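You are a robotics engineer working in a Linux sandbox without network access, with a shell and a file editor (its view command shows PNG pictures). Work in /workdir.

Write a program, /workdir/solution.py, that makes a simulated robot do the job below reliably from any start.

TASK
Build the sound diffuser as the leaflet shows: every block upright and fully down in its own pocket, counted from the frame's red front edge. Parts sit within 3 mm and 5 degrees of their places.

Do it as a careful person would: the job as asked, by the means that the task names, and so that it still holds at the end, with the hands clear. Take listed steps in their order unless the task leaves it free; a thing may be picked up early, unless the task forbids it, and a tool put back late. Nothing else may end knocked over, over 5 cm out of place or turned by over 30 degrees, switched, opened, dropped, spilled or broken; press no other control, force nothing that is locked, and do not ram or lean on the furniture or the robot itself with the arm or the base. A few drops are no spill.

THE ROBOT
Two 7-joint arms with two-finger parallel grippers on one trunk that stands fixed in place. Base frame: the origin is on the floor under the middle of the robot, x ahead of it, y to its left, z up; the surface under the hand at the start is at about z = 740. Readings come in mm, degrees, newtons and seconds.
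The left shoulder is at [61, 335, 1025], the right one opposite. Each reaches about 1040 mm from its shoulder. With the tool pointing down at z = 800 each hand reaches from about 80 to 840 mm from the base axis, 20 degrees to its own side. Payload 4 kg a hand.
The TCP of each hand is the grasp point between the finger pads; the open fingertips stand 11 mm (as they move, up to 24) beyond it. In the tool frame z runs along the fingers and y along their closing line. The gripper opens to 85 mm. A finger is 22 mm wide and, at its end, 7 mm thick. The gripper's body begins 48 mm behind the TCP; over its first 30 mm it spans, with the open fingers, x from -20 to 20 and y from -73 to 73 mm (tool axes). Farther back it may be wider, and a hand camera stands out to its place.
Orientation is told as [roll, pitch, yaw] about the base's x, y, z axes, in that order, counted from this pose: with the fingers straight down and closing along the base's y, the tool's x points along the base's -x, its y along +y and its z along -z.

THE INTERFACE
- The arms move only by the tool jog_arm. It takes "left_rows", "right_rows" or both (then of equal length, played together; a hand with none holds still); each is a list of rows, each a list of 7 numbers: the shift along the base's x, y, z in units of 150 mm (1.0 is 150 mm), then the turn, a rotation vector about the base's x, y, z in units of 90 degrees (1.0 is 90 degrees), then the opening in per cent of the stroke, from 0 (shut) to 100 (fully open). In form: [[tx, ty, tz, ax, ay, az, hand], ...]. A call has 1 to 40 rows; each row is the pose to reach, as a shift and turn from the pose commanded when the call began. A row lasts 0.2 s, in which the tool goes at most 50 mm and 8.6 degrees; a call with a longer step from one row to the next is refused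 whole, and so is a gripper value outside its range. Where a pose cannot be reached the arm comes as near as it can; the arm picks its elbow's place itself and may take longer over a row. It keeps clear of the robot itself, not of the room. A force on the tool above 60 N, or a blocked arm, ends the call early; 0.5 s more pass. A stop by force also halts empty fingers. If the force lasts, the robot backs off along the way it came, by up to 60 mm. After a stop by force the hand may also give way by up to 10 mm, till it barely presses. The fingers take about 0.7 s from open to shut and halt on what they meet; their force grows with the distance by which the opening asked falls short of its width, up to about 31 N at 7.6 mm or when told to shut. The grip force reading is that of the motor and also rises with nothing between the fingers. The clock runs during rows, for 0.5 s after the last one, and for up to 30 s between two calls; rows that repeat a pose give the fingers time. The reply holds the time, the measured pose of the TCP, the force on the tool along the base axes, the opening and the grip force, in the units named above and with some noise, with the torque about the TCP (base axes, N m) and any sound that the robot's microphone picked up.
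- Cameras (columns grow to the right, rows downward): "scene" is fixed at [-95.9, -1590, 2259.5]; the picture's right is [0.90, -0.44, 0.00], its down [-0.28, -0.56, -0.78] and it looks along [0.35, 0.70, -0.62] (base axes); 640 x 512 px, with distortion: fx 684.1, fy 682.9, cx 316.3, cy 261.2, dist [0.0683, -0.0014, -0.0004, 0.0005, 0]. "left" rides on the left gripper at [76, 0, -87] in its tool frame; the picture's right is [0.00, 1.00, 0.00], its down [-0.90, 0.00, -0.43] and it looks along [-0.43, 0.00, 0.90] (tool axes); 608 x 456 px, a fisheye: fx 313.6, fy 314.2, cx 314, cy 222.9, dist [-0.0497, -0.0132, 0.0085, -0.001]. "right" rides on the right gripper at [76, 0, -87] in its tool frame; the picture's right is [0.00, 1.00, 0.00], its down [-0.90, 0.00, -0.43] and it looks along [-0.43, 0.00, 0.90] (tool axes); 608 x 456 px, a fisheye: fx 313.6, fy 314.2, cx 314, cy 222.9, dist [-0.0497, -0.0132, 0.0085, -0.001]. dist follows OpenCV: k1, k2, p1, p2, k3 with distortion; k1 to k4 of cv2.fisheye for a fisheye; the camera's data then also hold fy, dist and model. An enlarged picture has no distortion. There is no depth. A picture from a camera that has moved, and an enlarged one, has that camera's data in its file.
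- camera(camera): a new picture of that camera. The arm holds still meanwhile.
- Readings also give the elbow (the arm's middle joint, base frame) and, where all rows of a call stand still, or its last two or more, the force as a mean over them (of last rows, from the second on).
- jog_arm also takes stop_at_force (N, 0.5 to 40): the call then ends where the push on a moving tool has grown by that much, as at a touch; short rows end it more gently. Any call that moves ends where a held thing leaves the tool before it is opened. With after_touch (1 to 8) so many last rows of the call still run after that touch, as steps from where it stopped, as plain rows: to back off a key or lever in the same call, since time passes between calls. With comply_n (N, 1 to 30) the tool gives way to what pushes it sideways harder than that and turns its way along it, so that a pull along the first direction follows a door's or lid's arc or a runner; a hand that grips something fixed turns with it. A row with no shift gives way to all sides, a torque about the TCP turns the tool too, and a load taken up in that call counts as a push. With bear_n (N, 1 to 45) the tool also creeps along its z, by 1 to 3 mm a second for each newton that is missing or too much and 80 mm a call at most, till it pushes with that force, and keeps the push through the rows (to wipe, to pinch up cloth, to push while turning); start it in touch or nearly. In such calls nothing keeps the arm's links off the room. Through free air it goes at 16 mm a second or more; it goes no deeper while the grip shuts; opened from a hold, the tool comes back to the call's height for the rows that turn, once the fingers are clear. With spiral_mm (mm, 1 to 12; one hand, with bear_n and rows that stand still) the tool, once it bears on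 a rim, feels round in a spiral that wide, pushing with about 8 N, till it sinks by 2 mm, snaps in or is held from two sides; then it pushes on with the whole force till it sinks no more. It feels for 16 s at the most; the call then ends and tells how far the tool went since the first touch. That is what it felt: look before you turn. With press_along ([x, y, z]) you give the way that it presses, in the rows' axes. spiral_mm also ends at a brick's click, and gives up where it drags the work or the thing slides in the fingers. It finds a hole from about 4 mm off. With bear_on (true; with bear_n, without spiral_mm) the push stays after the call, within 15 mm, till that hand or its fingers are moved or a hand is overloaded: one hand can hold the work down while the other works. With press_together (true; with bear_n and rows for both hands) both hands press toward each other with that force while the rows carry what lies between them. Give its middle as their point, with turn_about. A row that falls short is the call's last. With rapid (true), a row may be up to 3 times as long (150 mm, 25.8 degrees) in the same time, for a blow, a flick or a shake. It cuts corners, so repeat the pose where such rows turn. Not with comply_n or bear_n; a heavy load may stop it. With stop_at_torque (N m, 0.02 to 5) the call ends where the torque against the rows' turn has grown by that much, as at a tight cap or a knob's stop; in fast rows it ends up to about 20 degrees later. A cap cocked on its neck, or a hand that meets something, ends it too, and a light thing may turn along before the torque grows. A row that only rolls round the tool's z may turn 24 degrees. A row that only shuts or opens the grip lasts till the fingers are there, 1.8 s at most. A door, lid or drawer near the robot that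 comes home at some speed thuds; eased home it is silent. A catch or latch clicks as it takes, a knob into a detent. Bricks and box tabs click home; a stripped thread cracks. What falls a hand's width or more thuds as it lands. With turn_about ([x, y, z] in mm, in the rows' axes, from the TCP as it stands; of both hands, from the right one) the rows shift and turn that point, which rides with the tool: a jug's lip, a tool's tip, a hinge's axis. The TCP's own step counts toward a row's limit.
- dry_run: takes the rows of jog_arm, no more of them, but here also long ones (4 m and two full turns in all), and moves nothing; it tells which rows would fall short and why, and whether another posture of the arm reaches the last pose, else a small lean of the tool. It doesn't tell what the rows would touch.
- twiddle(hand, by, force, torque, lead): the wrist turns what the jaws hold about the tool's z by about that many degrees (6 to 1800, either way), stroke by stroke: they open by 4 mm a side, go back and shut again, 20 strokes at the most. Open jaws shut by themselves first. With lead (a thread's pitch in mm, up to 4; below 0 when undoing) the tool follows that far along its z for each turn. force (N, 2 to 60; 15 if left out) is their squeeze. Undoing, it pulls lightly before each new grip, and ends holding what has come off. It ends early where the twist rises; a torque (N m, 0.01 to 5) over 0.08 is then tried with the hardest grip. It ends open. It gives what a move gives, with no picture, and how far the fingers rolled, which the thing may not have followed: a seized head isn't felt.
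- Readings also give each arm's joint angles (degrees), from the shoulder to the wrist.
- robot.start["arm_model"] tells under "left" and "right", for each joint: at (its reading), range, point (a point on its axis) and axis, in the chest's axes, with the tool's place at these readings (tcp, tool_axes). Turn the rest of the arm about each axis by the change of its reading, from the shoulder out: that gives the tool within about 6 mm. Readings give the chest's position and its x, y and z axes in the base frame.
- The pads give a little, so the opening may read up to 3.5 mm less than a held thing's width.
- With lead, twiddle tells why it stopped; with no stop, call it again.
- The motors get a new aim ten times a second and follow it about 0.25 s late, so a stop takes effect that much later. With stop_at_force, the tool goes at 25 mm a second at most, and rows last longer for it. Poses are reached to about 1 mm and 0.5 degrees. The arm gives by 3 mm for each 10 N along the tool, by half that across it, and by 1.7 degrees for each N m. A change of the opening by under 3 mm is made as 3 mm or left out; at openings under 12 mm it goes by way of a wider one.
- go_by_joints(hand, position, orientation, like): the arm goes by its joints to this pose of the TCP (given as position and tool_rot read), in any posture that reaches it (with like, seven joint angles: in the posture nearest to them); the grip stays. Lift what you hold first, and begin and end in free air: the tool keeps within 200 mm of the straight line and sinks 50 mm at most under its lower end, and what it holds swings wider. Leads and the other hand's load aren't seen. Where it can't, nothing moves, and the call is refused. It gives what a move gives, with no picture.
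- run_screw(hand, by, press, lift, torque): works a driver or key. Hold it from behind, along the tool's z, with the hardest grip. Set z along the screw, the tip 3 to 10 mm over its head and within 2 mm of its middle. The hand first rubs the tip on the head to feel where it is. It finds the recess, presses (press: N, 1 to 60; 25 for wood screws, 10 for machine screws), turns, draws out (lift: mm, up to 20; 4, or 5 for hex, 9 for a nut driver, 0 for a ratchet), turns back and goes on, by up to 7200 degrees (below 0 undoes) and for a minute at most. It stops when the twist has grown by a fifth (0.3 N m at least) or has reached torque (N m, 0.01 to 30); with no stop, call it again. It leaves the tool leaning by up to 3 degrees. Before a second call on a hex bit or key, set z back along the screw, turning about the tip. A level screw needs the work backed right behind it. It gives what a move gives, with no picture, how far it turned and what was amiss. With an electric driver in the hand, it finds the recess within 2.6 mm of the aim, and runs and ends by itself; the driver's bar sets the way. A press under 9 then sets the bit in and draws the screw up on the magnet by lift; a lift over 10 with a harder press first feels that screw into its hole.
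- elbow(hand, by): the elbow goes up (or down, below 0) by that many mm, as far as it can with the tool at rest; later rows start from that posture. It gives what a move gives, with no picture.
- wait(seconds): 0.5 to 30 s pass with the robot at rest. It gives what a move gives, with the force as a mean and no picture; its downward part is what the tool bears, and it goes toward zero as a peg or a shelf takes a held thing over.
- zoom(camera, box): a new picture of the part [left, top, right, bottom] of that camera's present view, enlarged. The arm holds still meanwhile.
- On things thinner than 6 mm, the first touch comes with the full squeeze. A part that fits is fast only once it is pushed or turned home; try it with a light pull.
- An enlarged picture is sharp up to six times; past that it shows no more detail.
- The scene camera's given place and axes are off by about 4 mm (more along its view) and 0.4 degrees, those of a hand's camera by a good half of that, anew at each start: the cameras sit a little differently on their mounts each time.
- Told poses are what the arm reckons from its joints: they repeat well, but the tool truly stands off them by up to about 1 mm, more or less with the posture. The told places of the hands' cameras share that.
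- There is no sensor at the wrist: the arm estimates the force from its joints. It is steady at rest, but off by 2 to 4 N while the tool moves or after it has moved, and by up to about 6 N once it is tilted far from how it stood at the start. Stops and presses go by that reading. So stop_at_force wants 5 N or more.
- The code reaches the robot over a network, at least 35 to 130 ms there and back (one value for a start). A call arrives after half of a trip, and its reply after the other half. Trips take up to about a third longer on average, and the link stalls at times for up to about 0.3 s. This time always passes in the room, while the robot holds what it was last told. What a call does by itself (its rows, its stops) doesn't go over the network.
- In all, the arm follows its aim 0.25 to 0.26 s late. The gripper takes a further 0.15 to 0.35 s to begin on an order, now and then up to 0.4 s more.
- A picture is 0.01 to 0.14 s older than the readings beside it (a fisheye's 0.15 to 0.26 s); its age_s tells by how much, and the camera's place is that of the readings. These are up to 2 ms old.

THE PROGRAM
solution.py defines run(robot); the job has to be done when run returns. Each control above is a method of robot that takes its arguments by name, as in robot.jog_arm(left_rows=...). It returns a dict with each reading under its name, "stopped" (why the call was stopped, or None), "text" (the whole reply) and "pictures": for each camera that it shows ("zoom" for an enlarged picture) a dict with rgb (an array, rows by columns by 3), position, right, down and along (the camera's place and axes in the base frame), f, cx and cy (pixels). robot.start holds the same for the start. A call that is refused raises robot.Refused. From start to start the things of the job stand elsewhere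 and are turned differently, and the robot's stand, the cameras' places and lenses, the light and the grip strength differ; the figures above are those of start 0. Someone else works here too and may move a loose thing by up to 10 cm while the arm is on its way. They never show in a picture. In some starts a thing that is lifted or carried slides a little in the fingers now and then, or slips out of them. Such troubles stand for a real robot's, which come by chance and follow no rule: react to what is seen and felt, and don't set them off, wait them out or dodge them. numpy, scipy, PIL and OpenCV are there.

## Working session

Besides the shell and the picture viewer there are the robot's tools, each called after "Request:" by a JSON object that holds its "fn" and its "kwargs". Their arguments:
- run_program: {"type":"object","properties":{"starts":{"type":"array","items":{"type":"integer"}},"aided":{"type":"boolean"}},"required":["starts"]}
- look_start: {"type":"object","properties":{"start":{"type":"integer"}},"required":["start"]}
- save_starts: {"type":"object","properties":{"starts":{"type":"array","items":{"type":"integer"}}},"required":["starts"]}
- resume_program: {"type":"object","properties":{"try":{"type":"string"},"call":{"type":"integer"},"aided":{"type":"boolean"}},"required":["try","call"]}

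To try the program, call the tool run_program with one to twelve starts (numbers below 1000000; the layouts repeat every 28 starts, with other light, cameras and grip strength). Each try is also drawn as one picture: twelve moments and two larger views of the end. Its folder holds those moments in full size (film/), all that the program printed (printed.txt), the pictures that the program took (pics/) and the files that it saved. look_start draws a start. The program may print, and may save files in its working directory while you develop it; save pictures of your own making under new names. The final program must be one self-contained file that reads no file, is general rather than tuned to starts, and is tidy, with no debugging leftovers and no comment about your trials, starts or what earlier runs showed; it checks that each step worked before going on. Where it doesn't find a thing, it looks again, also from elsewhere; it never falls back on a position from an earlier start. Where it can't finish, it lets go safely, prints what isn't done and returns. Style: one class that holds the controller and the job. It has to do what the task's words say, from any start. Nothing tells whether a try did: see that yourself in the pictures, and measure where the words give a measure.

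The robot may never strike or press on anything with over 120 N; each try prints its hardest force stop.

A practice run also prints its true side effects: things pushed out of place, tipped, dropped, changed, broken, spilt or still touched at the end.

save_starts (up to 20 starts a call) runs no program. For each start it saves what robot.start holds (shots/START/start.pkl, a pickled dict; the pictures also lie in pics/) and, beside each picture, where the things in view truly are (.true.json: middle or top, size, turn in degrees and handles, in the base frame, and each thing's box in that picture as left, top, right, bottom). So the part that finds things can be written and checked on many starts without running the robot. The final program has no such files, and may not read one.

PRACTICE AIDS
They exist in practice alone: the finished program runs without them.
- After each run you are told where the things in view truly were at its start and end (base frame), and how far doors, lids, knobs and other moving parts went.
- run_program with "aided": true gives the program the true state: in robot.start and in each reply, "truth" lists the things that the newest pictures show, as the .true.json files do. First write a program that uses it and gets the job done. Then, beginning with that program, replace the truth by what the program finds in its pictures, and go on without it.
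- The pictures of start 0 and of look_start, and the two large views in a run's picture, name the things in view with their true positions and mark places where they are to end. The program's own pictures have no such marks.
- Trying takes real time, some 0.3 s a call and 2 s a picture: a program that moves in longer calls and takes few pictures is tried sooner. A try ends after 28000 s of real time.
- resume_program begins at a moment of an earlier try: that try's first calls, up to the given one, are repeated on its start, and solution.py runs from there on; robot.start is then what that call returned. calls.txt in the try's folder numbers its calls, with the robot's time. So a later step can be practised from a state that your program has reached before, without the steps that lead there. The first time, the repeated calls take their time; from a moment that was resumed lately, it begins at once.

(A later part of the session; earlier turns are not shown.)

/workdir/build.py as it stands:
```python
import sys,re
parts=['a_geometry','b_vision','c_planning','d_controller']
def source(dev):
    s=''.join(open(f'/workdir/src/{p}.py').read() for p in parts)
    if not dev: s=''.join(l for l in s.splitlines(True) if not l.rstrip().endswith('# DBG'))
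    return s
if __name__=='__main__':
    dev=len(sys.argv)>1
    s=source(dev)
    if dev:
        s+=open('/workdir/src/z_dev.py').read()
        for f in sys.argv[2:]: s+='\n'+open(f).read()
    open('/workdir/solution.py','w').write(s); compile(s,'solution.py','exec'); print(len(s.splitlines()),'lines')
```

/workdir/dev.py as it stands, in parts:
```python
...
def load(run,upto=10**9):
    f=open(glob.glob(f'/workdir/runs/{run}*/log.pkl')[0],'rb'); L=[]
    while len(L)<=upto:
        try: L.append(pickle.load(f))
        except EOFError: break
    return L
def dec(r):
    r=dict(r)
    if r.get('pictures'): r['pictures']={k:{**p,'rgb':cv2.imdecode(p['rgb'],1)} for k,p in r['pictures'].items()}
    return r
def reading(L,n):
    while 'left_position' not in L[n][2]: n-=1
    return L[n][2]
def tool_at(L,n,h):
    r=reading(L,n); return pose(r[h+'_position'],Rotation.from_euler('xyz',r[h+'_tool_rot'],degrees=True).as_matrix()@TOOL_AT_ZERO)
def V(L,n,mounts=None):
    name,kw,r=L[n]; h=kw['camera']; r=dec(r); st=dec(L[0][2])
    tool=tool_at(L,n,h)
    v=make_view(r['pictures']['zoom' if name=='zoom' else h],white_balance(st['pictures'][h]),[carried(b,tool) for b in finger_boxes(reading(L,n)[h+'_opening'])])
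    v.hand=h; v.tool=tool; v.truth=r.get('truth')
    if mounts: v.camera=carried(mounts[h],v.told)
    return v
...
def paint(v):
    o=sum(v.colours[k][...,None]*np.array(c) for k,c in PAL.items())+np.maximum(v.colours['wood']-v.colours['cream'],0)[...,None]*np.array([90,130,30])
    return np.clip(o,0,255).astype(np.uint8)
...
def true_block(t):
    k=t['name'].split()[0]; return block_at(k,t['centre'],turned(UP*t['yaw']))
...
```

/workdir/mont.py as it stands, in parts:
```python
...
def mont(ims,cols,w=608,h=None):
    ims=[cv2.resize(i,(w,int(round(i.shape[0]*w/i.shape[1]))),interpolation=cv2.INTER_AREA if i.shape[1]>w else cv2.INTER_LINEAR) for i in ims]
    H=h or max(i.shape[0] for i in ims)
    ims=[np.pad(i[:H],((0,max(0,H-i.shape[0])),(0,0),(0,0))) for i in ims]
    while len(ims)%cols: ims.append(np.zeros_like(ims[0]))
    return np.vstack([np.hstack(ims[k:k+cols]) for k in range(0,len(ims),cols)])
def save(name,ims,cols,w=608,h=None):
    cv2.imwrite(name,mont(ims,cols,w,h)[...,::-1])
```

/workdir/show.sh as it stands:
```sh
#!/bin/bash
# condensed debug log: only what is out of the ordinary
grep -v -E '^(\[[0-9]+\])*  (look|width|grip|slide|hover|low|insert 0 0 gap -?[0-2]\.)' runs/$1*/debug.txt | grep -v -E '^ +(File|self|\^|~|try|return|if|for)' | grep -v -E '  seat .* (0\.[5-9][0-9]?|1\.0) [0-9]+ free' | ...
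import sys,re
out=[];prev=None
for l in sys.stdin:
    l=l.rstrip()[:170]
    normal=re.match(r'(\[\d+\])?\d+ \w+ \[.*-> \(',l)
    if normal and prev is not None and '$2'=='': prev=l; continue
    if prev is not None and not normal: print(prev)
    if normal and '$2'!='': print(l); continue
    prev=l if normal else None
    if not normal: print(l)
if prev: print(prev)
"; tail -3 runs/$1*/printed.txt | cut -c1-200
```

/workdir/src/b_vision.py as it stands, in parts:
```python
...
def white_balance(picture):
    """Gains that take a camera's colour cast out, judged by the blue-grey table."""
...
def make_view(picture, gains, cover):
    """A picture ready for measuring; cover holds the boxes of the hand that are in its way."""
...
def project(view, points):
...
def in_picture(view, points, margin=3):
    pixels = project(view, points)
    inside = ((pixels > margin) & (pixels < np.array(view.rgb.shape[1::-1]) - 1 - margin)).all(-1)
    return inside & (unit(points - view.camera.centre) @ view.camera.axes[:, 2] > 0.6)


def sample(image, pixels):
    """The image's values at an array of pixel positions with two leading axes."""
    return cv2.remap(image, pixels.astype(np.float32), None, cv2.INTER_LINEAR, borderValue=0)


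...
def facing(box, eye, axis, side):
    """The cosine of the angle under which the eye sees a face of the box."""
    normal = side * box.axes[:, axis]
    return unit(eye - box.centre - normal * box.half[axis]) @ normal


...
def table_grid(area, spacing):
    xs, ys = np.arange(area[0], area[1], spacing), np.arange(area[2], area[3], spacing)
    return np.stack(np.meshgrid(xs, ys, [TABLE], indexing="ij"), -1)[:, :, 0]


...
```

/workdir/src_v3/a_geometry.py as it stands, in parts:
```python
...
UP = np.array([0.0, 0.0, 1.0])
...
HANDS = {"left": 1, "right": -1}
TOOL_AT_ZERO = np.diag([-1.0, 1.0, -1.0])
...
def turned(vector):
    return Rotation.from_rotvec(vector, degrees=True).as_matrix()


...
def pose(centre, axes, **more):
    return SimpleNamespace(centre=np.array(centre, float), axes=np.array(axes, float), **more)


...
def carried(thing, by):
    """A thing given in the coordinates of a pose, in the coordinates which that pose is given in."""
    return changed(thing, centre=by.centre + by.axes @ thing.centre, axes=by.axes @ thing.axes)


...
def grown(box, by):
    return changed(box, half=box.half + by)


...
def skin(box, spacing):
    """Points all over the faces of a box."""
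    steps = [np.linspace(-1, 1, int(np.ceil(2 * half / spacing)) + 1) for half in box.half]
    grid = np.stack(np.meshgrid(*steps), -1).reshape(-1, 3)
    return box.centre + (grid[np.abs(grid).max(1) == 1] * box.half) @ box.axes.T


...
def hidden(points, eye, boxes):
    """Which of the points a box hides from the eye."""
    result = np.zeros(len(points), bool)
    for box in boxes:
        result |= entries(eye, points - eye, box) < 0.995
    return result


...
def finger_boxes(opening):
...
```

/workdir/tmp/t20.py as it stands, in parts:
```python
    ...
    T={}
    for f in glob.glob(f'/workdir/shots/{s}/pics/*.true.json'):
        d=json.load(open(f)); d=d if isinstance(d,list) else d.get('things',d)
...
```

```bash
cd /workdir; cat runs/013_start12/debug.txt | cut -c1-200 | head -30; for s in 13 28; do echo "== $s"; ./show.sh 013_start$s | head -75; done
```

```text
straighten left [ 23  37 -17  49  10  94 143] [-17   7  -2 103  -6  49  18]
straighten right [  26   36   69   78  -33   87 -139] [-18   7  -3 103  -6  50  18]
[6][8][10][12][15][17][19][21]frame (array([ 697.12, -165.82,  740.  ]), np.float64(-90.55324963832085), np.float64(0.6213500922063603))
[23][25][28][30]mount left [-2.61 -1.77 -5.07] [ 0.35 -0.03 -0.23] 0.56
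  supports [0.48 0.63 0.59 0.54]
straighten right [-103   34  -85  103   31   51   11] [-22   7  -7 103  -4  50  17]
[36][38][41][43]mount right [ 0.39 -0.02  3.59] [-0.02  0.   -0.01] 0.66
  supports [0.66 0.66 0.66 0.65]
[45]plan (np.float32(0.27330235), ['ccccc', 'ccccc', 'ccccc', 'ccccc'])
[47]plan None
[49]plan None
[51]plan None
[53]plan None
[55]plan None
Traceback (most recent call last):
  File "solution.py", line 1599, in run
    self.build()
    ~~~~~~~~~~^^
  File "solution.py", line 1569, in build
    self.prepare()
    ~~~~~~~~~~~~^^
  File "solution.py", line 1176, in prepare
    self.read_leaflet()
    ~~~~~~~~~~~~~~~~~^^
  File "solution.py", line 1162, in read_leaflet
    raise RuntimeError("the leaflet's plan could not be read")
RuntimeError: the leaflet's plan could not be read

== 13
straighten left [ -5 18 -40 87 12 78 143] [-19 7 -4 103 -5 50 17]
straighten right [-43 32 -81 86 32 88 141] [-24 7 -11 103 -4 50 16]
[21]frame (array([592.3, -63.4, 740. ]), (-84.2), (0.7))
 supports [0.7 0.7 0.7 0.8]
straighten right [-102 34 -84 103 30 50 11] [-23 7 -8 103 -4 49 17]
 supports [0.7 0.7 0.7 0.7]
missing [] 135
84 cream [ 483.7 -325.7 757. ] -> (4, 1) right 18 0 3 6 2.2
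straighten right [107 20 110 144 59 -17 -70] [-19 7 -4 103 -5 49 17]
129 cream [479.4 309.2 757. ] -> (1, 2) left 18 0 6 6 2.6
straighten left [-101 47 -97 103 48 61 -3] [-24 7 -10 103 -4 50 16]
230 cream [412.1 370.9 757. ] -> (0, 1) left 8 0 -69 6 3.9
 seat cream [ 0.2 0.4 -0.3] 0.4 29 free [-15.1 -0.0 -14.6] 89.1 0.5
304 orange [480.3 136. 768. ] -> (1, 0) left 8 0 -1 6 2.3
[208] fallen orange [480.8 135.5 760. ] [480.3 135.9 768. ] 0.0 1237.9 0.9 110 True
found orange [480.3 135.9 768. ] 0.0 0.9 True
326 orange [480.3 135.9 768. ] -> (1, 0) left 8 0 -1 6 2.3
[227] fallen orange [481.8 135.6 760. ] [480.3 136.3 768. ] 0.0 1197.1 0.9 110 True
found orange [480.3 136.3 768. ] 0.0 0.9 True
352 orange [480.3 136.3 768. ] -> (1, 0) left 8 0 -1 6 2.3
[246] fallen orange [480.7 136.4 760. ] [480.1 136.8 768. ] 0.0 1197.6 0.9 111 True
found orange [480.1 136.8 768. ] 0.0 0.9 True
378 orange [480.1 136.8 768. ] -> (1, 0) left 8 0 -1 6 2.3
[265] fallen orange [480.8 136.8 760. ] [480.4 137.2 768. ] 0.0 1272.6 0.9 111 True
found orange [480.4 137.2 768. ] 0.0 0.9 True
404 orange [480.4 137.2 768. ] -> (1, 0) left 8 0 -1 6 2.3
[284] fallen orange [481.0 137.3 760. ] [480.0 138.1 768. ] 0.0 1247.3 0.9 111 True
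found orange [480.0 138.1 768. ] 0.0 0.9 True
430 orange [480.0 138.1 768. ] -> (1, 0) left 8 0 -2 6 2.3
[303] fallen orange [480.8 138.2 760. ] [480.4 138.4 768. ] 0.0 1188.1 0.9 111 True
found orange [480.4 138.4 768. ] 0.0 0.9 True
456 orange [480.4 138.4 768. ] -> (1, 0) left 8 0 -2 6 2.3
[322] fallen orange [480.6 138.6 760. ] [480.3 138.2 768. ] 0.0 1221.1 0.9 111 True
found orange [480.3 138.2 768. ] 0.0 0.9 True
482 orange [480.3 138.2 768. ] -> (1, 0) left 8 0 -2 6 2.3
[341] fallen orange [480.2 138.5 760. ] [480.3 138.5 768. ] 0.0 1216.9 0.8 111 True
found orange [480.3 138.5 768. ] 0.0 0.8 True
508 orange [480.3 138.5 768. ] -> (1, 0) left 8 0 -1 6 2.3
[360] fallen orange [480.8 138.6 760. ] [480.5 138.7 768. ] 0.0 1255.4 0.9 111 True
found orange [480.5 138.7 768. ] 0.0 0.9 True
534 orange [480.5 138.7 768. ] -> (1, 0) left 8 0 -1 6 2.3
[379] fallen orange [481.1 139.2 760. ] [480.7 139.0 768. ] 0.0 1206.3 0.9 111 True
found orange [480.7 139.0 768. ] 0.0 0.9 True
561 orange [480.7 139.0 768. ] -> (1, 0) left 8 0 -1 6 2.3
[398] fallen orange [480.9 139.5 760. ] [480.5 139.9 768. ] 0.0 1223.0 0.9 111 True
found orange [480.5 139.9 768. ] 0.0 0.9 True
586 orange [480.5 139.9 768. ] -> (1, 0) left 8 0 -2 6 2.3
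[417] fallen orange [481.2 139.7 760. ] [480.4 139.5 768. ] 0.0 1205.5 0.9 111 True
found orange [480.4 139.5 768. ] 0.0 0.9 True
612 orange [480.4 139.5 768. ] -> (1, 0) left 8 0 -2 6 2.3
[436] fallen orange [480.7 139.5 760. ] [479.9 139.9 768. ] 0.0 1228.9 0.9 111 True
found orange [479.9 139.9 768. ] 0.0 0.9 True
638 orange [479.9 139.9 768. ] -> (1, 0) left 8 0 -3 6 2.3
[455] fallen orange [480.5 140.4 760. ] [480.1 140.5 768. ] 0.0 1254.2 0.9 111 True
found orange [480.1 140.5 768. ] 0.0 0.9 True
665 orange [480.1 140.5 768. ] -> (1, 0) left 8 0 -4 6 2.3
[474] fallen orange [480.6 140.5 760. ] [480.4 141.0 768. ] 0.0 1263.1 0.9 112 True
found orange [480.4 141.0 768. ] 0.0 0.9 True
691 orange [480.4 141.0 768. ] -> (1, 0) left 8 0 -5 6 2.3
[493] fallen orange [480.8 140.9 760. ] [479.9 141.4 768. ] 0.0 1244.5 0.9 112 True
found orange [479.9 141.4 768. ] 0.0 0.9 True
717 orange [479.9 141.4 768. ] -> (1, 0) left 8 0 -6 6 2.2
[512] fallen orange [480.5 141.1 760. ] [479.8 141.7 768. ] 0.0 1223.5 0.9 112 True
found orange [479.8 141.7 768. ] 0.0 0.9 True
744 orange [479.8 141.7 768. ] -> (1, 0) left 8 0 -7 6 2.2
[531] fallen orange [479.7 141.6 760. ] [480.0 142.0 768. ] 0.0 1194.4 0.9 112 True
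found orange [480.0 142.0 768. ] 0.0 0.9 True
770 orange [480.0 142.0 768. ] -> (1, 0) left 8 0 -7 6 2.2
[550] fallen orange [480.5 142.1 760. ] [479.8 142.5 768. ] 0.0 1202.9 0.9 110 True
found orange [479.8 142.5 768. ] 0.0 0.9 True
797 orange [479.8 142.5 768. ] -> (1, 0) left 8 0 -7 6 2.2
[569] fallen orange [480.5 142.3 760. ] [479.7 142.6 768. ] 0.0 1217.0 0.9 110 True
found orange [479.7 142.6 768. ] 0.0 0.9 True
823 orange [ 421.2 -155.1 768. ] -> (4, 3) right 18 0 1 6 1.8
Traceback (most recent call last):
== 28
straighten left [-10 20 -49 85 15 81 140] [-23 7 -9 103 -4 49 17]
straighten right [-40 37 -82 90 37 85 135] [-25 7 -11 103 -4 50 16]
[21]frame (array([702.4, -51.5, 740. ]), (-87.6), (0.5))
 supports [0.7 0.7 0.7 0.8]
straighten right [-103 35 -85 103 31 51 11] [-22 7 -8 103 -4 50 17]
 supports [0.7 0.7 0.7 0.8 ]
missing ['cream'] 134
[51]straighten left [-102 44 -95 103 45 59 -1] [-24 7 -10 103 -4 50 17]
[58]gone orange [ 533.9 -198.6 768. ] 0.3 48 0.0 0.0
 fallen cream [ 585.7 -266.2 760. ] [ 584.0 -269.5 772.8] 41.9 189.8 0.3 38 False
 fallen orange [735.7 111.7 784. ] [740.7 128.7 783.9] 0.4 248.9 0.5 14 False
missing ['cream', 'orange']
[75] fallen cream [ 580. -270. 760.] [ 583.9 -291.1 757. ] 0.0 71.2 0.4 175 True
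 fallen cream [940. 234. 760.] [927.6 223.2 760. ] 90.0 280.8 0.3 26 True
 fallen cream [ 298. -372. 760.] [ 299.5 -380.7 773.9] 49.5 162.6 0.5 22 False
 fallen cream [ 304. -168. 772.] [ 286.4 -176.3 757. ] 0.0 95.3 0.9 11 True
 fallen orange [ 532. -186. 772.] [ 533.7 -198.9 768. ] 0.0 267.8 0.4 132 True
 fallen orange [598. 12. 760.] [589.3 -18.4 820.3] 45.4 -456.8 0.2 111 False
 fallen orange [ 604. -132. 760.] [ 609.9 -124.3 744.6 ] 89.8 -275.9 0.6 87 False
missing ['cream', 'orange']
[85] fallen cream [ 585.6 -265.6 760. ] [ 583.9 -269.3 773.2] 42.3 179.8 0.4 39 False
 fallen orange [735.6 106.3 796. ] [742.4 127.8 786.9] 1.6 266.7 0.6 12 False
 fallen orange [ 543.6 -193.6 772. ] [ 525.2 -201.5 760. ] 90.0 139.4 0.3 36 True
missing ['cream', 'orange']
[98]straighten right [-71 -34 -71 121 -43 45 19] [-21 7 -7 103 -5 50 17]
[104] fallen cream [ 574. -276. 760.] [ 583.3 -291.2 757. ] 0.0 307.4 0.5 132 True
 fallen cream [934. 234. 760.] [922.4 227.5 760. ] 90.0 317.1 0.3 29 True
 fallen cream [ 304. -204. 784.] [ 289.5 -212.3 760. ] 90.0 269.6 0.3 25 True
 fallen cream [ 298. -408. 760.] [ 299.1 -421.9 773.5] 69.8 142.9 0.3 40 False
 fallen orange [ 532. -192. 772.] [ 533.6 -199.3 768. ] 0.0 457.5 0.6 203 True
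 fallen orange [598. 18. 760.] [581.6 7.0 792.8] 45.9 -235.4 0.0 132 False
 fallen orange [ 604. -138. 760.] [ 618.9 -128.6 741.0] 79.8 -364.0 0.6 57 False
found orange [ 533.6 -199.3 768. ] 0.0 0.6 True
missing ['cream']
210 cream [ 583.8 -377.8 757. ] -> (4, 1) right 18 0 13 2 2.3
 seat cream [-0.2 -0.4 -0.0] 0.3 35 free [ 3.2 -2.2 5.4] 2.5 0.6
262 cream [487.5 368.4 757. ] -> (0, 1) left 18 0 -2 2 2.4
straighten left [-102 32 -82 103 27 49 14] [-22 7 -8 103 -4 50 16]
339 cream [600.5 297.3 757. ] -> (1, 2) left 25 0 30 2 3.1
no move cream
[195]straighten left [-25 -14 -46 129 0 32 -23] [-24 7 -10 103 -4 49 17]
[206]straighten right [-59 -33 -55 129 -40 45 24] [-22 7 -7 103 -5 50 17]
[212] fallen cream [ 292. -228. 760.] [ 289.9 -234.1 764.3] 17.2 403.8 0.4 63 False
 fallen cream [298. -84. 772.] [292.7 -94.5 777.8] 83.9 341.7 0.4 54 False
 fallen cream [ 298. -150. 784.] [ 297.3 -139.4 796.6 ] 84.8 323.9 0.3 67 False
 fallen cream [928. 234. 760.] [924.7 222.3 760. ] 90.0 328.6 0.3 30 True
found cream [ 289.9 -234.1 764.3] 17.2 0.4 False
404 cream [ 289.9 -234.1 764.3] -> None left 15 12 -84 None 0.9
[217]gone cream [ 289.9 -234.1 764.3] 0.2 36 0.3 0.5
[228] fallen cream [ 301.9 -180.1 784. ] [ 296.6 -193.2 769.7 ] 74.1 331.4 0.5 34 False
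 fallen cream [ 295.9 -312.1 760. ] [ 293.6 -321.4 770.9] 38.7 296.8 0.5 40 False
 fallen cream [295.9 47.8 760. ] [290.2 33.3 763.4] 17.8 170.4 0.7 14 False
missing ['cream']
[245] fallen cream [ 580. -270. 760.] [ 584.0 -290.7 757. ] 0.0 15.4 0.4 175 True
 fallen cream [940. 234. 760.] [925.1 223.5 760. ] 90.0 286.2 0.3 26 True
 fallen cream [ 298. -366. 760.] [ 302.8 -382.7 776.4] 68.2 164.4 0.1 23 False
 fallen cream [ 298. -174. 760.] [ 289.2 -175.0 760. ] 90.0 88.6 0.8 11 True
missing ['cream']
[254] fallen cream [ 585.5 -265.3 760. ] [ 584.7 -269.9 768.4] 34.0 194.2 0.3 44 False
missing ['cream']
[258]straighten right [-71 -34 -71 121 -43 45 18] [-24 7 -10 103 -4 50 16]
[269]straighten left [-71 -34 -71 121 -43 45 19] [-24 7 -10 103 -5 49 17]
[275] fallen cream [ 574. -276. 760.] [ 583.6 -291.1 757. ] 0.0 382.7 0.5 140 True
 fallen cream [922. 240. 772.] [919.1 226.1 760. ] 90.0 304.9 0.3 27 True
 fallen cream [ 304. -204. 784.] [ 296.5 -212.5 774.1] 46.1 279.6 0.6 30 False
 fallen cream [ 298. -408. 760.] [ 297.2 -419.4 776.1] 41.2 149.1 0.3 39 False
found cream [ 583.6 -291.1 757. ] 0.0 0.5 True
534 cream [ 583.6 -291.1 757. ] -> (2, 3) right 25 0 25 2 2.9
[280]gone orange [ 509.2 -312.1 768. ] 0.3 38 0.0 0.0
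gone orange [ 533.5 -199. 768. ] 0.1 26 0.0 0.0
gone cream [ 583.6 -291.1 757. ] 0.0 36 0.0 0.7
[289] fallen orange [ 529.6 -195.1 784. ] [ 534.0 -198.7 768. ] 0.0 405.1 0.6 100 True
 fallen orange [ 511.6 -303.1 772. ] [ 509.8 -311.8 768. ] 0.0 304.7 0.7 94 True
 fallen orange [601.6 -69.1 760. ] [617.5 -95.3 760. ] 90.0 90.3 0.2 57 True
found orange [ 534.0 -198.7 768. ] 0.0 0.6 True
```

```bash
cd /workdir && cat > tmp/t40.py <<'EOF'
exec(open('/workdir/dev.py').read())
T=[]
for run,ns in (('013_start12',(45,6)),('013_start28',(58,280))):
    L=load(run,300); st=dec(L[0][2])
    for h in HANDS: print(run,h,white_balance(st['pictures'][h]))
    for n in ns:
        v=V(L,n); print(n,v.hand)
        T+= [dec(L[n][2])['pictures'][list(L[n][2]['pictures'])[0]]['rgb'],np.uint8(np.clip(v.rgb,0,255)),paint(v)]
mont.save('/workdir/tmp/a.png',T,3,430)
EOF
python3 tmp/t40.py
```

```text
013_start12 left [0.93 1.   1.06]
013_start12 right [0.96 1.   1.01]
45 right
6 right
013_start28 left [0.97 1.   1.07]
013_start28 right [1.   1.   1.01]
58 left
280 right
```

View /workdir/tmp/a.png

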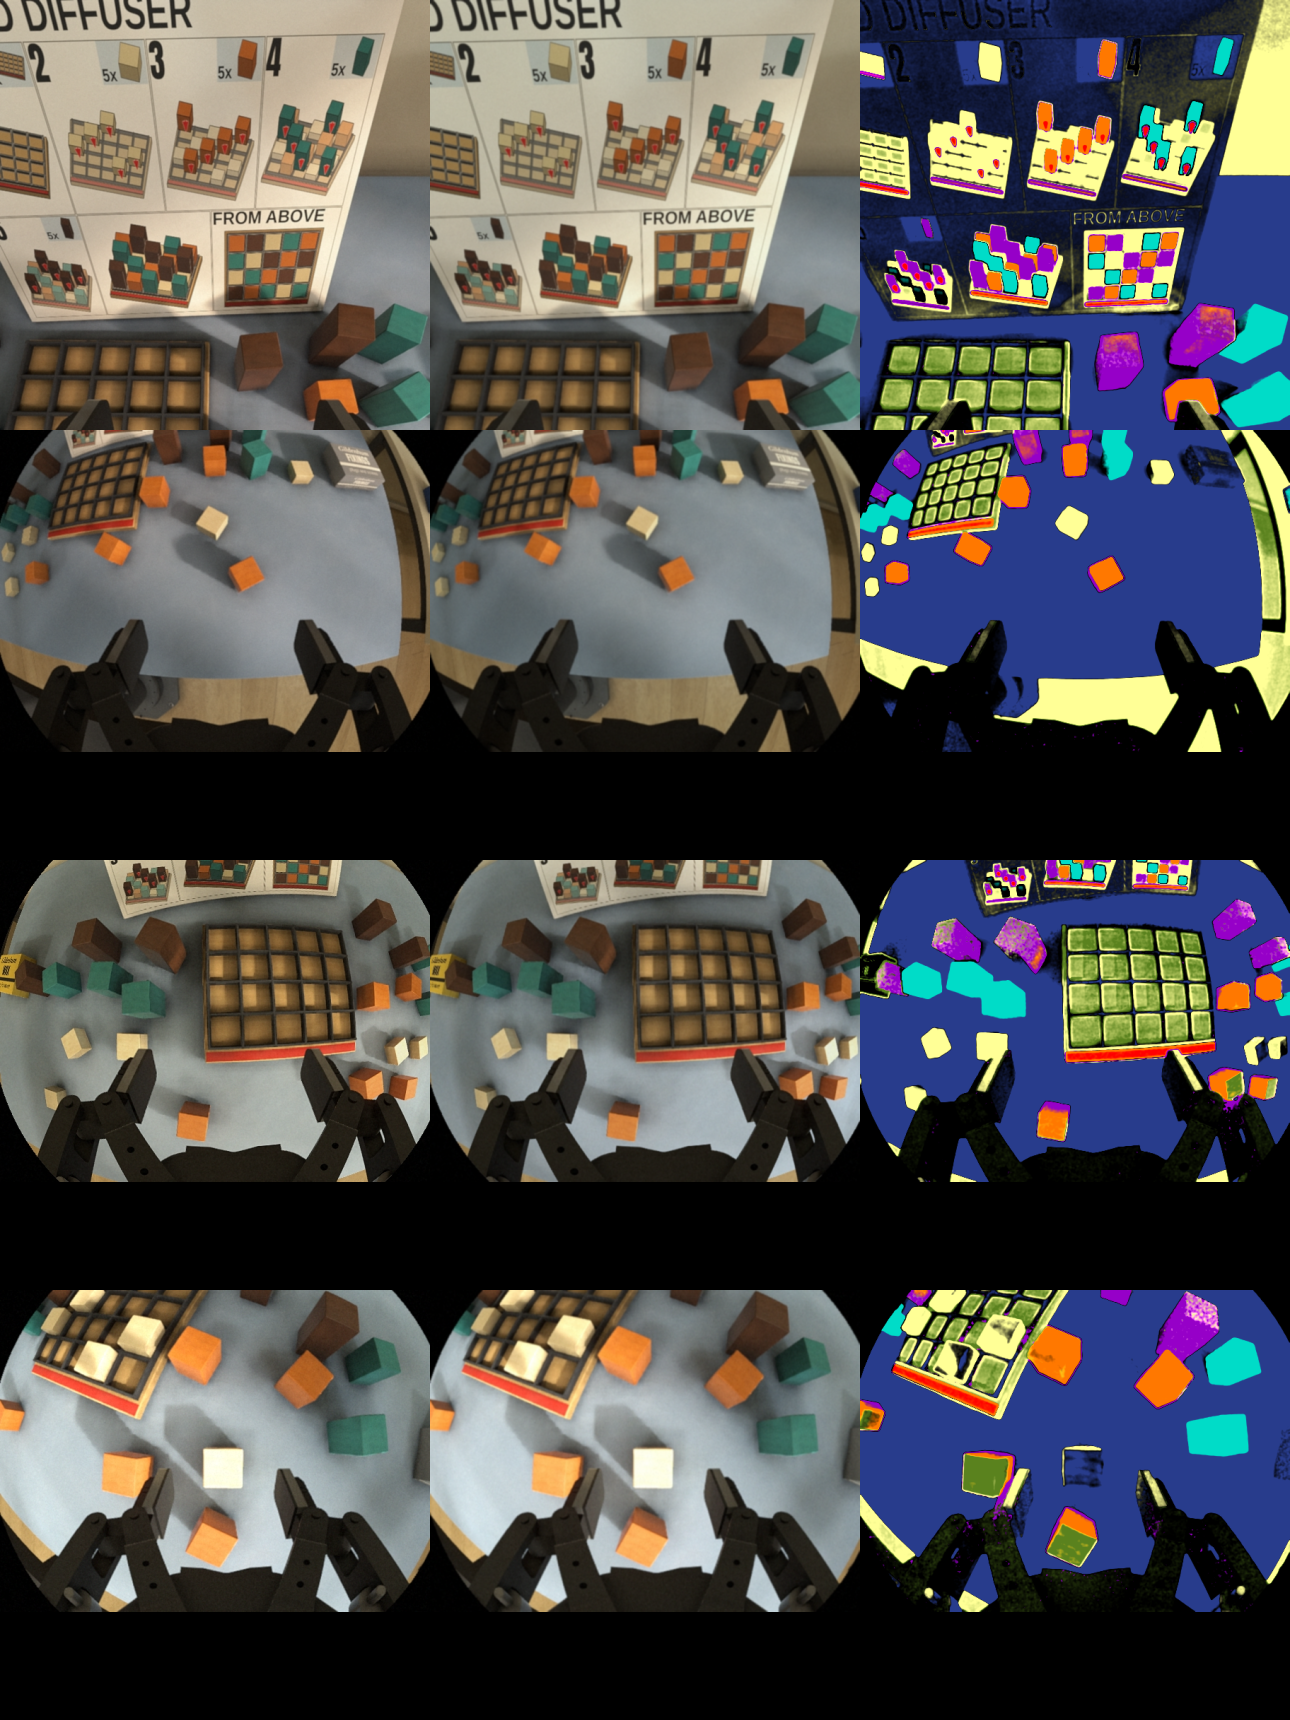

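Request:
{"fn": "save_starts", "kwargs": {"starts": [28,29,30,31,32,33,34,35,36,37,38,39,40,41,56,57,58,59,60,61]}}

```text
shots/28: start.pkl, pics/000_scene.true.json, pics/000_right.true.json, pics/000_left.true.json
shots/29: start.pkl, pics/000_scene.true.json, pics/000_right.true.json, pics/000_left.true.json
shots/30: start.pkl, pics/000_scene.true.json, pics/000_right.true.json, pics/000_left.true.json
shots/31: start.pkl, pics/000_scene.true.json, pics/000_right.true.json, pics/000_left.true.json
shots/32: start.pkl, pics/000_scene.true.json, pics/000_right.true.json, pics/000_left.true.json
shots/33: start.pkl, pics/000_scene.true.json, pics/000_right.true.json, pics/000_left.true.json
shots/34: start.pkl, pics/000_scene.true.json, pics/000_right.true.json, pics/000_left.true.json
shots/35: start.pkl, pics/000_scene.true.json, pics/000_right.true.json, pics/000_left.true.json
shots/36: start.pkl, pics/000_scene.true.json, pics/000_right.true.json, pics/000_left.true.json
shots/37: start.pkl, pics/000_scene.true.json, pics/000_right.true.json, pics/000_left.true.json
shots/38: start.pkl, pics/000_scene.true.json, pics/000_right.true.json, pics/000_left.true.json
shots/39: start.pkl, pics/000_scene.true.json, pics/000_right.true.json, pics/000_left.true.json
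shots/40: start.pkl, pics/000_scene.true.json, pics/000_right.true.json, pics/000_left.true.json
shots/41: start.pkl, pics/000_scene.true.json, pics/000_right.true.json, pics/000_left.true.json
shots/56: start.pkl, pics/000_scene.true.json, pics/000_right.true.json, pics/000_left.true.json
shots/57: start.pkl, pics/000_scene.true.json, pics/000_right.true.json, pics/000_left.true.json
shots/58: start.pkl, pics/000_scene.true.json, pics/000_right.true.json, pics/000_left.true.json
shots/59: start.pkl, pics/000_scene.true.json, pics/000_right.true.json, pics/000_left.true.json
shots/60: start.pkl, pics/000_scene.true.json, pics/000_right.true.json, pics/000_left.true.json
shots/61: start.pkl, pics/000_scene.true.json, pics/000_right.true.json, pics/000_left.true.json
```

```bash
cd /workdir && ls shots | tr '\n' ' '; grep -A7 -E "^(\[[0-9]+\])*304 orange" runs/013_start13/debug.txt | cut -c1-200; ls shots/0 shots/0/pics; cat shots/0/pics/*left.true.json | head -c 700
```

```text
0 1 10 11 12 13 2 28 29 3 30 31 32 33 34 35 36 37 38 39 4 40 41 5 56 57 58 59 6 60 61 7 8 9 304 orange [480.32 136.   768.  ] -> (1, 0) left 8 0 -1 6 2.34
[193]  look [ 0.49 -0.49 -0.  ] 62.0
  width 40.0
[198]  grip [ 0.41 -0.36 -0.  ] 0.29 70
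[202][204][206][208]  fallen orange [480.8 135.5 760. ] [480.37 135.92 768.  ] 0.0 1237.97 0.98 110 True
found orange [480.37 135.92 768.  ] 0.0 0.98 True
missing []
326 orange [480.37 135.92 768.  ] -> (1, 0) left 8 0 -1 6 2.35
shots/0:
pics
start.pkl

shots/0/pics:
000_left.json
000_left.png
000_left.true.json
000_right.json
000_right.png
000_right.true.json
000_scene.json
000_scene.png
000_scene.true.json
{"time_s": 0.0, "things": [{"name": "diffuser frame", "centre": [693.0, -50.0, 755.0], "size": [246.0, 214.0, 30.0], "yaw": -88.0, "tilt": 0, "foot_top_z": [740.0, 770.0], "box": [141, 225, 290, 335]}, {"name": "cream diffuser block", "centre": [602.0, 181.0, 757.0], "size": [40.0, 40.0, 34.0], "yaw": -90.0, "tilt": 0, "foot_top_z": [740.0, 774.0], "box": [336, 226, 365, 259]}, {"name": "cream diffuser block", "centre": [583.0, -377.0, 757.0], "size": [40.0, 40.0, 34.0], "yaw": -77.0, "tilt": 0, "foot_top_z": [740.0, 774.0], "box": [56, 215, 81, 243]}, {"name": "cream diffuser block", "centre": [488.0, 368.0, 757.0], "size": [40.0, 40.0, 34.0], "yaw": -2.0, "tilt": 0, "foot_top_z": [740.0, 7
```

Request:
{"fn": "save_starts", "kwargs": {"starts": [62,63,64,65,66,67,68,69,84,85,86,87,88,89,90,91,92,93,94,95]}}

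```text
shots/62: start.pkl, pics/000_scene.true.json, pics/000_right.true.json, pics/000_left.true.json
shots/63: start.pkl, pics/000_scene.true.json, pics/000_right.true.json, pics/000_left.true.json
shots/64: start.pkl, pics/000_scene.true.json, pics/000_right.true.json, pics/000_left.true.json
shots/65: start.pkl, pics/000_scene.true.json, pics/000_right.true.json, pics/000_left.true.json
shots/66: start.pkl, pics/000_scene.true.json, pics/000_right.true.json, pics/000_left.true.json
shots/67: start.pkl, pics/000_scene.true.json, pics/000_right.true.json, pics/000_left.true.json
shots/68: start.pkl, pics/000_scene.true.json, pics/000_right.true.json, pics/000_left.true.json
shots/69: start.pkl, pics/000_scene.true.json, pics/000_right.true.json, pics/000_left.true.json
shots/84: start.pkl, pics/000_scene.true.json, pics/000_right.true.json, pics/000_left.true.json
shots/85: start.pkl, pics/000_scene.true.json, pics/000_right.true.json, pics/000_left.true.json
shots/86: start.pkl, pics/000_scene.true.json, pics/000_right.true.json, pics/000_left.true.json
shots/87: start.pkl, pics/000_scene.true.json, pics/000_right.true.json, pics/000_left.true.json
shots/88: start.pkl, pics/000_scene.true.json, pics/000_right.true.json, pics/000_left.true.json
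shots/89: start.pkl, pics/000_scene.true.json, pics/000_right.true.json, pics/000_left.true.json
shots/90: start.pkl, pics/000_scene.true.json, pics/000_right.true.json, pics/000_left.true.json
shots/91: start.pkl, pics/000_scene.true.json, pics/000_right.true.json, pics/000_left.true.json
shots/92: start.pkl, pics/000_scene.true.json, pics/000_right.true.json, pics/000_left.true.json
shots/93: start.pkl, pics/000_scene.true.json, pics/000_right.true.json, pics/000_left.true.json
shots/94: start.pkl, pics/000_scene.true.json, pics/000_right.true.json, pics/000_left.true.json
shots/95: start.pkl, pics/000_scene.true.json, pics/000_right.true.json, pics/000_left.true.json
```

Request:
{"fn": "save_starts", "kwargs": {"starts": [96,97,112,113,114,115,116,117,118,119,120,121,122,123,124,125,140,141,142,143]}}

```text
shots/96: start.pkl, pics/000_scene.true.json, pics/000_right.true.json, pics/000_left.true.json
shots/97: start.pkl, pics/000_scene.true.json, pics/000_right.true.json, pics/000_left.true.json
shots/112: start.pkl, pics/000_scene.true.json, pics/000_right.true.json, pics/000_left.true.json
shots/113: start.pkl, pics/000_scene.true.json, pics/000_right.true.json, pics/000_left.true.json
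shots/114: start.pkl, pics/000_scene.true.json, pics/000_right.true.json, pics/000_left.true.json
shots/115: start.pkl, pics/000_scene.true.json, pics/000_right.true.json, pics/000_left.true.json
shots/116: start.pkl, pics/000_scene.true.json, pics/000_right.true.json, pics/000_left.true.json
shots/117: start.pkl, pics/000_scene.true.json, pics/000_right.true.json, pics/000_left.true.json
shots/118: start.pkl, pics/000_scene.true.json, pics/000_right.true.json, pics/000_left.true.json
shots/119: start.pkl, pics/000_scene.true.json, pics/000_right.true.json, pics/000_left.true.json
shots/120: start.pkl, pics/000_scene.true.json, pics/000_right.true.json, pics/000_left.true.json
shots/121: start.pkl, pics/000_scene.true.json, pics/000_right.true.json, pics/000_left.true.json
shots/122: start.pkl, pics/000_scene.true.json, pics/000_right.true.json, pics/000_left.true.json
shots/123: start.pkl, pics/000_scene.true.json, pics/000_right.true.json, pics/000_left.true.json
shots/124: start.pkl, pics/000_scene.true.json, pics/000_right.true.json, pics/000_left.true.json
shots/125: start.pkl, pics/000_scene.true.json, pics/000_right.true.json, pics/000_left.true.json
shots/140: start.pkl, pics/000_scene.true.json, pics/000_right.true.json, pics/000_left.true.json
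shots/141: start.pkl, pics/000_scene.true.json, pics/000_right.true.json, pics/000_left.true.json
shots/142: start.pkl, pics/000_scene.true.json, pics/000_right.true.json, pics/000_left.true.json
shots/143: start.pkl, pics/000_scene.true.json, pics/000_right.true.json, pics/000_left.true.json
```

Request:
{"fn": "save_starts", "kwargs": {"starts": [144,145,146,147,148,149,150,151,152,153,168,169,170,171,172,173,174,175,176,177]}}

```text
shots/144: start.pkl, pics/000_scene.true.json, pics/000_right.true.json, pics/000_left.true.json
shots/145: start.pkl, pics/000_scene.true.json, pics/000_right.true.json, pics/000_left.true.json
shots/146: start.pkl, pics/000_scene.true.json, pics/000_right.true.json, pics/000_left.true.json
shots/147: start.pkl, pics/000_scene.true.json, pics/000_right.true.json, pics/000_left.true.json
shots/148: start.pkl, pics/000_scene.true.json, pics/000_right.true.json, pics/000_left.true.json
shots/149: start.pkl, pics/000_scene.true.json, pics/000_right.true.json, pics/000_left.true.json
shots/150: start.pkl, pics/000_scene.true.json, pics/000_right.true.json, pics/000_left.true.json
shots/151: start.pkl, pics/000_scene.true.json, pics/000_right.true.json, pics/000_left.true.json
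shots/152: start.pkl, pics/000_scene.true.json, pics/000_right.true.json, pics/000_left.true.json
shots/153: start.pkl, pics/000_scene.true.json, pics/000_right.true.json, pics/000_left.true.json
shots/168: start.pkl, pics/000_scene.true.json, pics/000_right.true.json, pics/000_left.true.json
shots/169: start.pkl, pics/000_scene.true.json, pics/000_right.true.json, pics/000_left.true.json
shots/170: start.pkl, pics/000_scene.true.json, pics/000_right.true.json, pics/000_left.true.json
shots/171: start.pkl, pics/000_scene.true.json, pics/000_right.true.json, pics/000_left.true.json
shots/172: start.pkl, pics/000_scene.true.json, pics/000_right.true.json, pics/000_left.true.json
shots/173: start.pkl, pics/000_scene.true.json, pics/000_right.true.json, pics/000_left.true.json
shots/174: start.pkl, pics/000_scene.true.json, pics/000_right.true.json, pics/000_left.true.json
shots/175: start.pkl, pics/000_scene.true.json, pics/000_right.true.json, pics/000_left.true.json
shots/176: start.pkl, pics/000_scene.true.json, pics/000_right.true.json, pics/000_left.true.json
shots/177: start.pkl, pics/000_scene.true.json, pics/000_right.true.json, pics/000_left.true.json
```

```bash
cd /workdir && cat > tmp/t41.py <<'EOF'
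exec(open('/workdir/dev.py').read())
import json
S=[];ims=[]
def faces(v,raw,blocks,others,tag):
    for b in blocks:
        rest=[grown(o,4) for o in blocks+others if o is not b]+[grown(c,6) for c in v.cover]
        for axis,side in itertools.product(range(3),(-1,1)):
            c=facing(b,v.camera.centre,axis,side)
            if c<0.3: continue
            half=np.where(np.arange(3)==axis,0,np.maximum(b.half-9,0))
            P=skin(pose(b.centre+side*b.half[axis]*b.axes[:,axis],b.axes,half=half),5)
            ok=in_picture(v,P,10)&~hidden(P,v.camera.centre,rest)
            if ok.mean()<0.6 or np.linalg.norm(b.centre-v.camera.centre)>520: continue
            px=sample(raw,project(v,P[ok])[None])[0]
            S.append(dict(kind=b.kind,top=axis==2,cos=c,rgb=np.median(px,0),sd=px.std(0).max(),gains=v.gains,tag=tag,px=project(v,P[ok]).mean(0)))
for s in sorted(map(int,os.listdir('/workdir/shots'))):
    st=pickle.load(open(f'/workdir/shots/{s}/start.pkl','rb'))
    for h in HANDS:
        p=st['pictures'][h]; g=white_balance(p)
        tool=pose(st[h+'_position'],Rotation.from_euler('xyz',st[h+'_tool_rot'],degrees=True).as_matrix()@TOOL_AT_ZERO)
        v=make_view(p,g,[carried(b,tool) for b in finger_boxes(85)]); v.gains=g
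        T=json.load(open(f'/workdir/shots/{s}/pics/000_{h}.true.json'))['things']
        blocks=[true_block(t) for t in T if 'block' in t['name']]
        raw=cv2.GaussianBlur(p['rgb'].astype(np.float32),(0,0),0.7)
        faces(v,raw,blocks,[],(s,h))
        G=table_grid((380,800,-500,500),30).reshape(-1,3)
        fr=[pose(t['centre'],turned(UP*t['yaw']),half=np.array(t['size'])/2) for t in T if 'frame' in t['name']]
        ok=in_picture(v,G,20)&~hidden(G,v.camera.centre,[grown(o,8) for o in blocks+fr+v.cover])
        px=sample(raw,project(v,G[ok])[None])[0]
        lg=np.log(px+4); px=px[(lg[:,0]-lg[:,2]<0.25)&(lg[:,1]-lg[:,0]<0.2)]
        if len(px)>10:
            px=px[np.argsort(px[:,1])]
            for q in (0.05,0.5,0.97): S.append(dict(kind='table',top=True,cos=1,rgb=px[int(q*len(px))],sd=0,gains=g,tag=(s,h),px=None))
            ims.append((px[int(0.9*len(px)),1],s,h))
pickle.dump(S,open('/workdir/tmp/S.pkl','wb')); print(len(S))
ims.sort(); print([(int(a),s,h[0]) for a,s,h in ims[:8]],[(int(a),s,h[0]) for a,s,h in ims[-14:]]); print(np.percentile([a for a,_,_ in ims],[10,25,50,75,90]))
T=[]
for a,s,h in ims[:4]+ims[-8:]:
    im=pickle.load(open(f'/workdir/shots/{s}/start.pkl','rb'))['pictures'][h]['rgb'].copy(); cv2.putText(im,f'{s}{h[0]}',(8,24),0,0.8,(255,255,0),2); T.append(im)
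mont.save('/workdir/tmp/a.png',T,4,400)
EOF
python3 tmp/t41.py
```

```text
2847
[(102, 69, 'l'), (103, 59, 'l'), (103, 170, 'r'), (103, 120, 'r'), (104, 13, 'r'), (104, 40, 'r'), (104, 29, 'r'), (107, 151, 'l')] [(166, 149, 'r'), (167, 92, 'l'), (173, 57, 'r'), (174, 33, 'r'), (180, 65, 'l'), (181, 56, 'r'), (182, 174, 'l'), (183, 56, 'l'), (188, 57, 'l'), (189, 145, 'r'), (191, 28, 'r'), (194, 96, 'l'), (200, 28, 'l'), (206, 95, 'l')]
[113.04 120.55 132.94 144.9  161.93]
```

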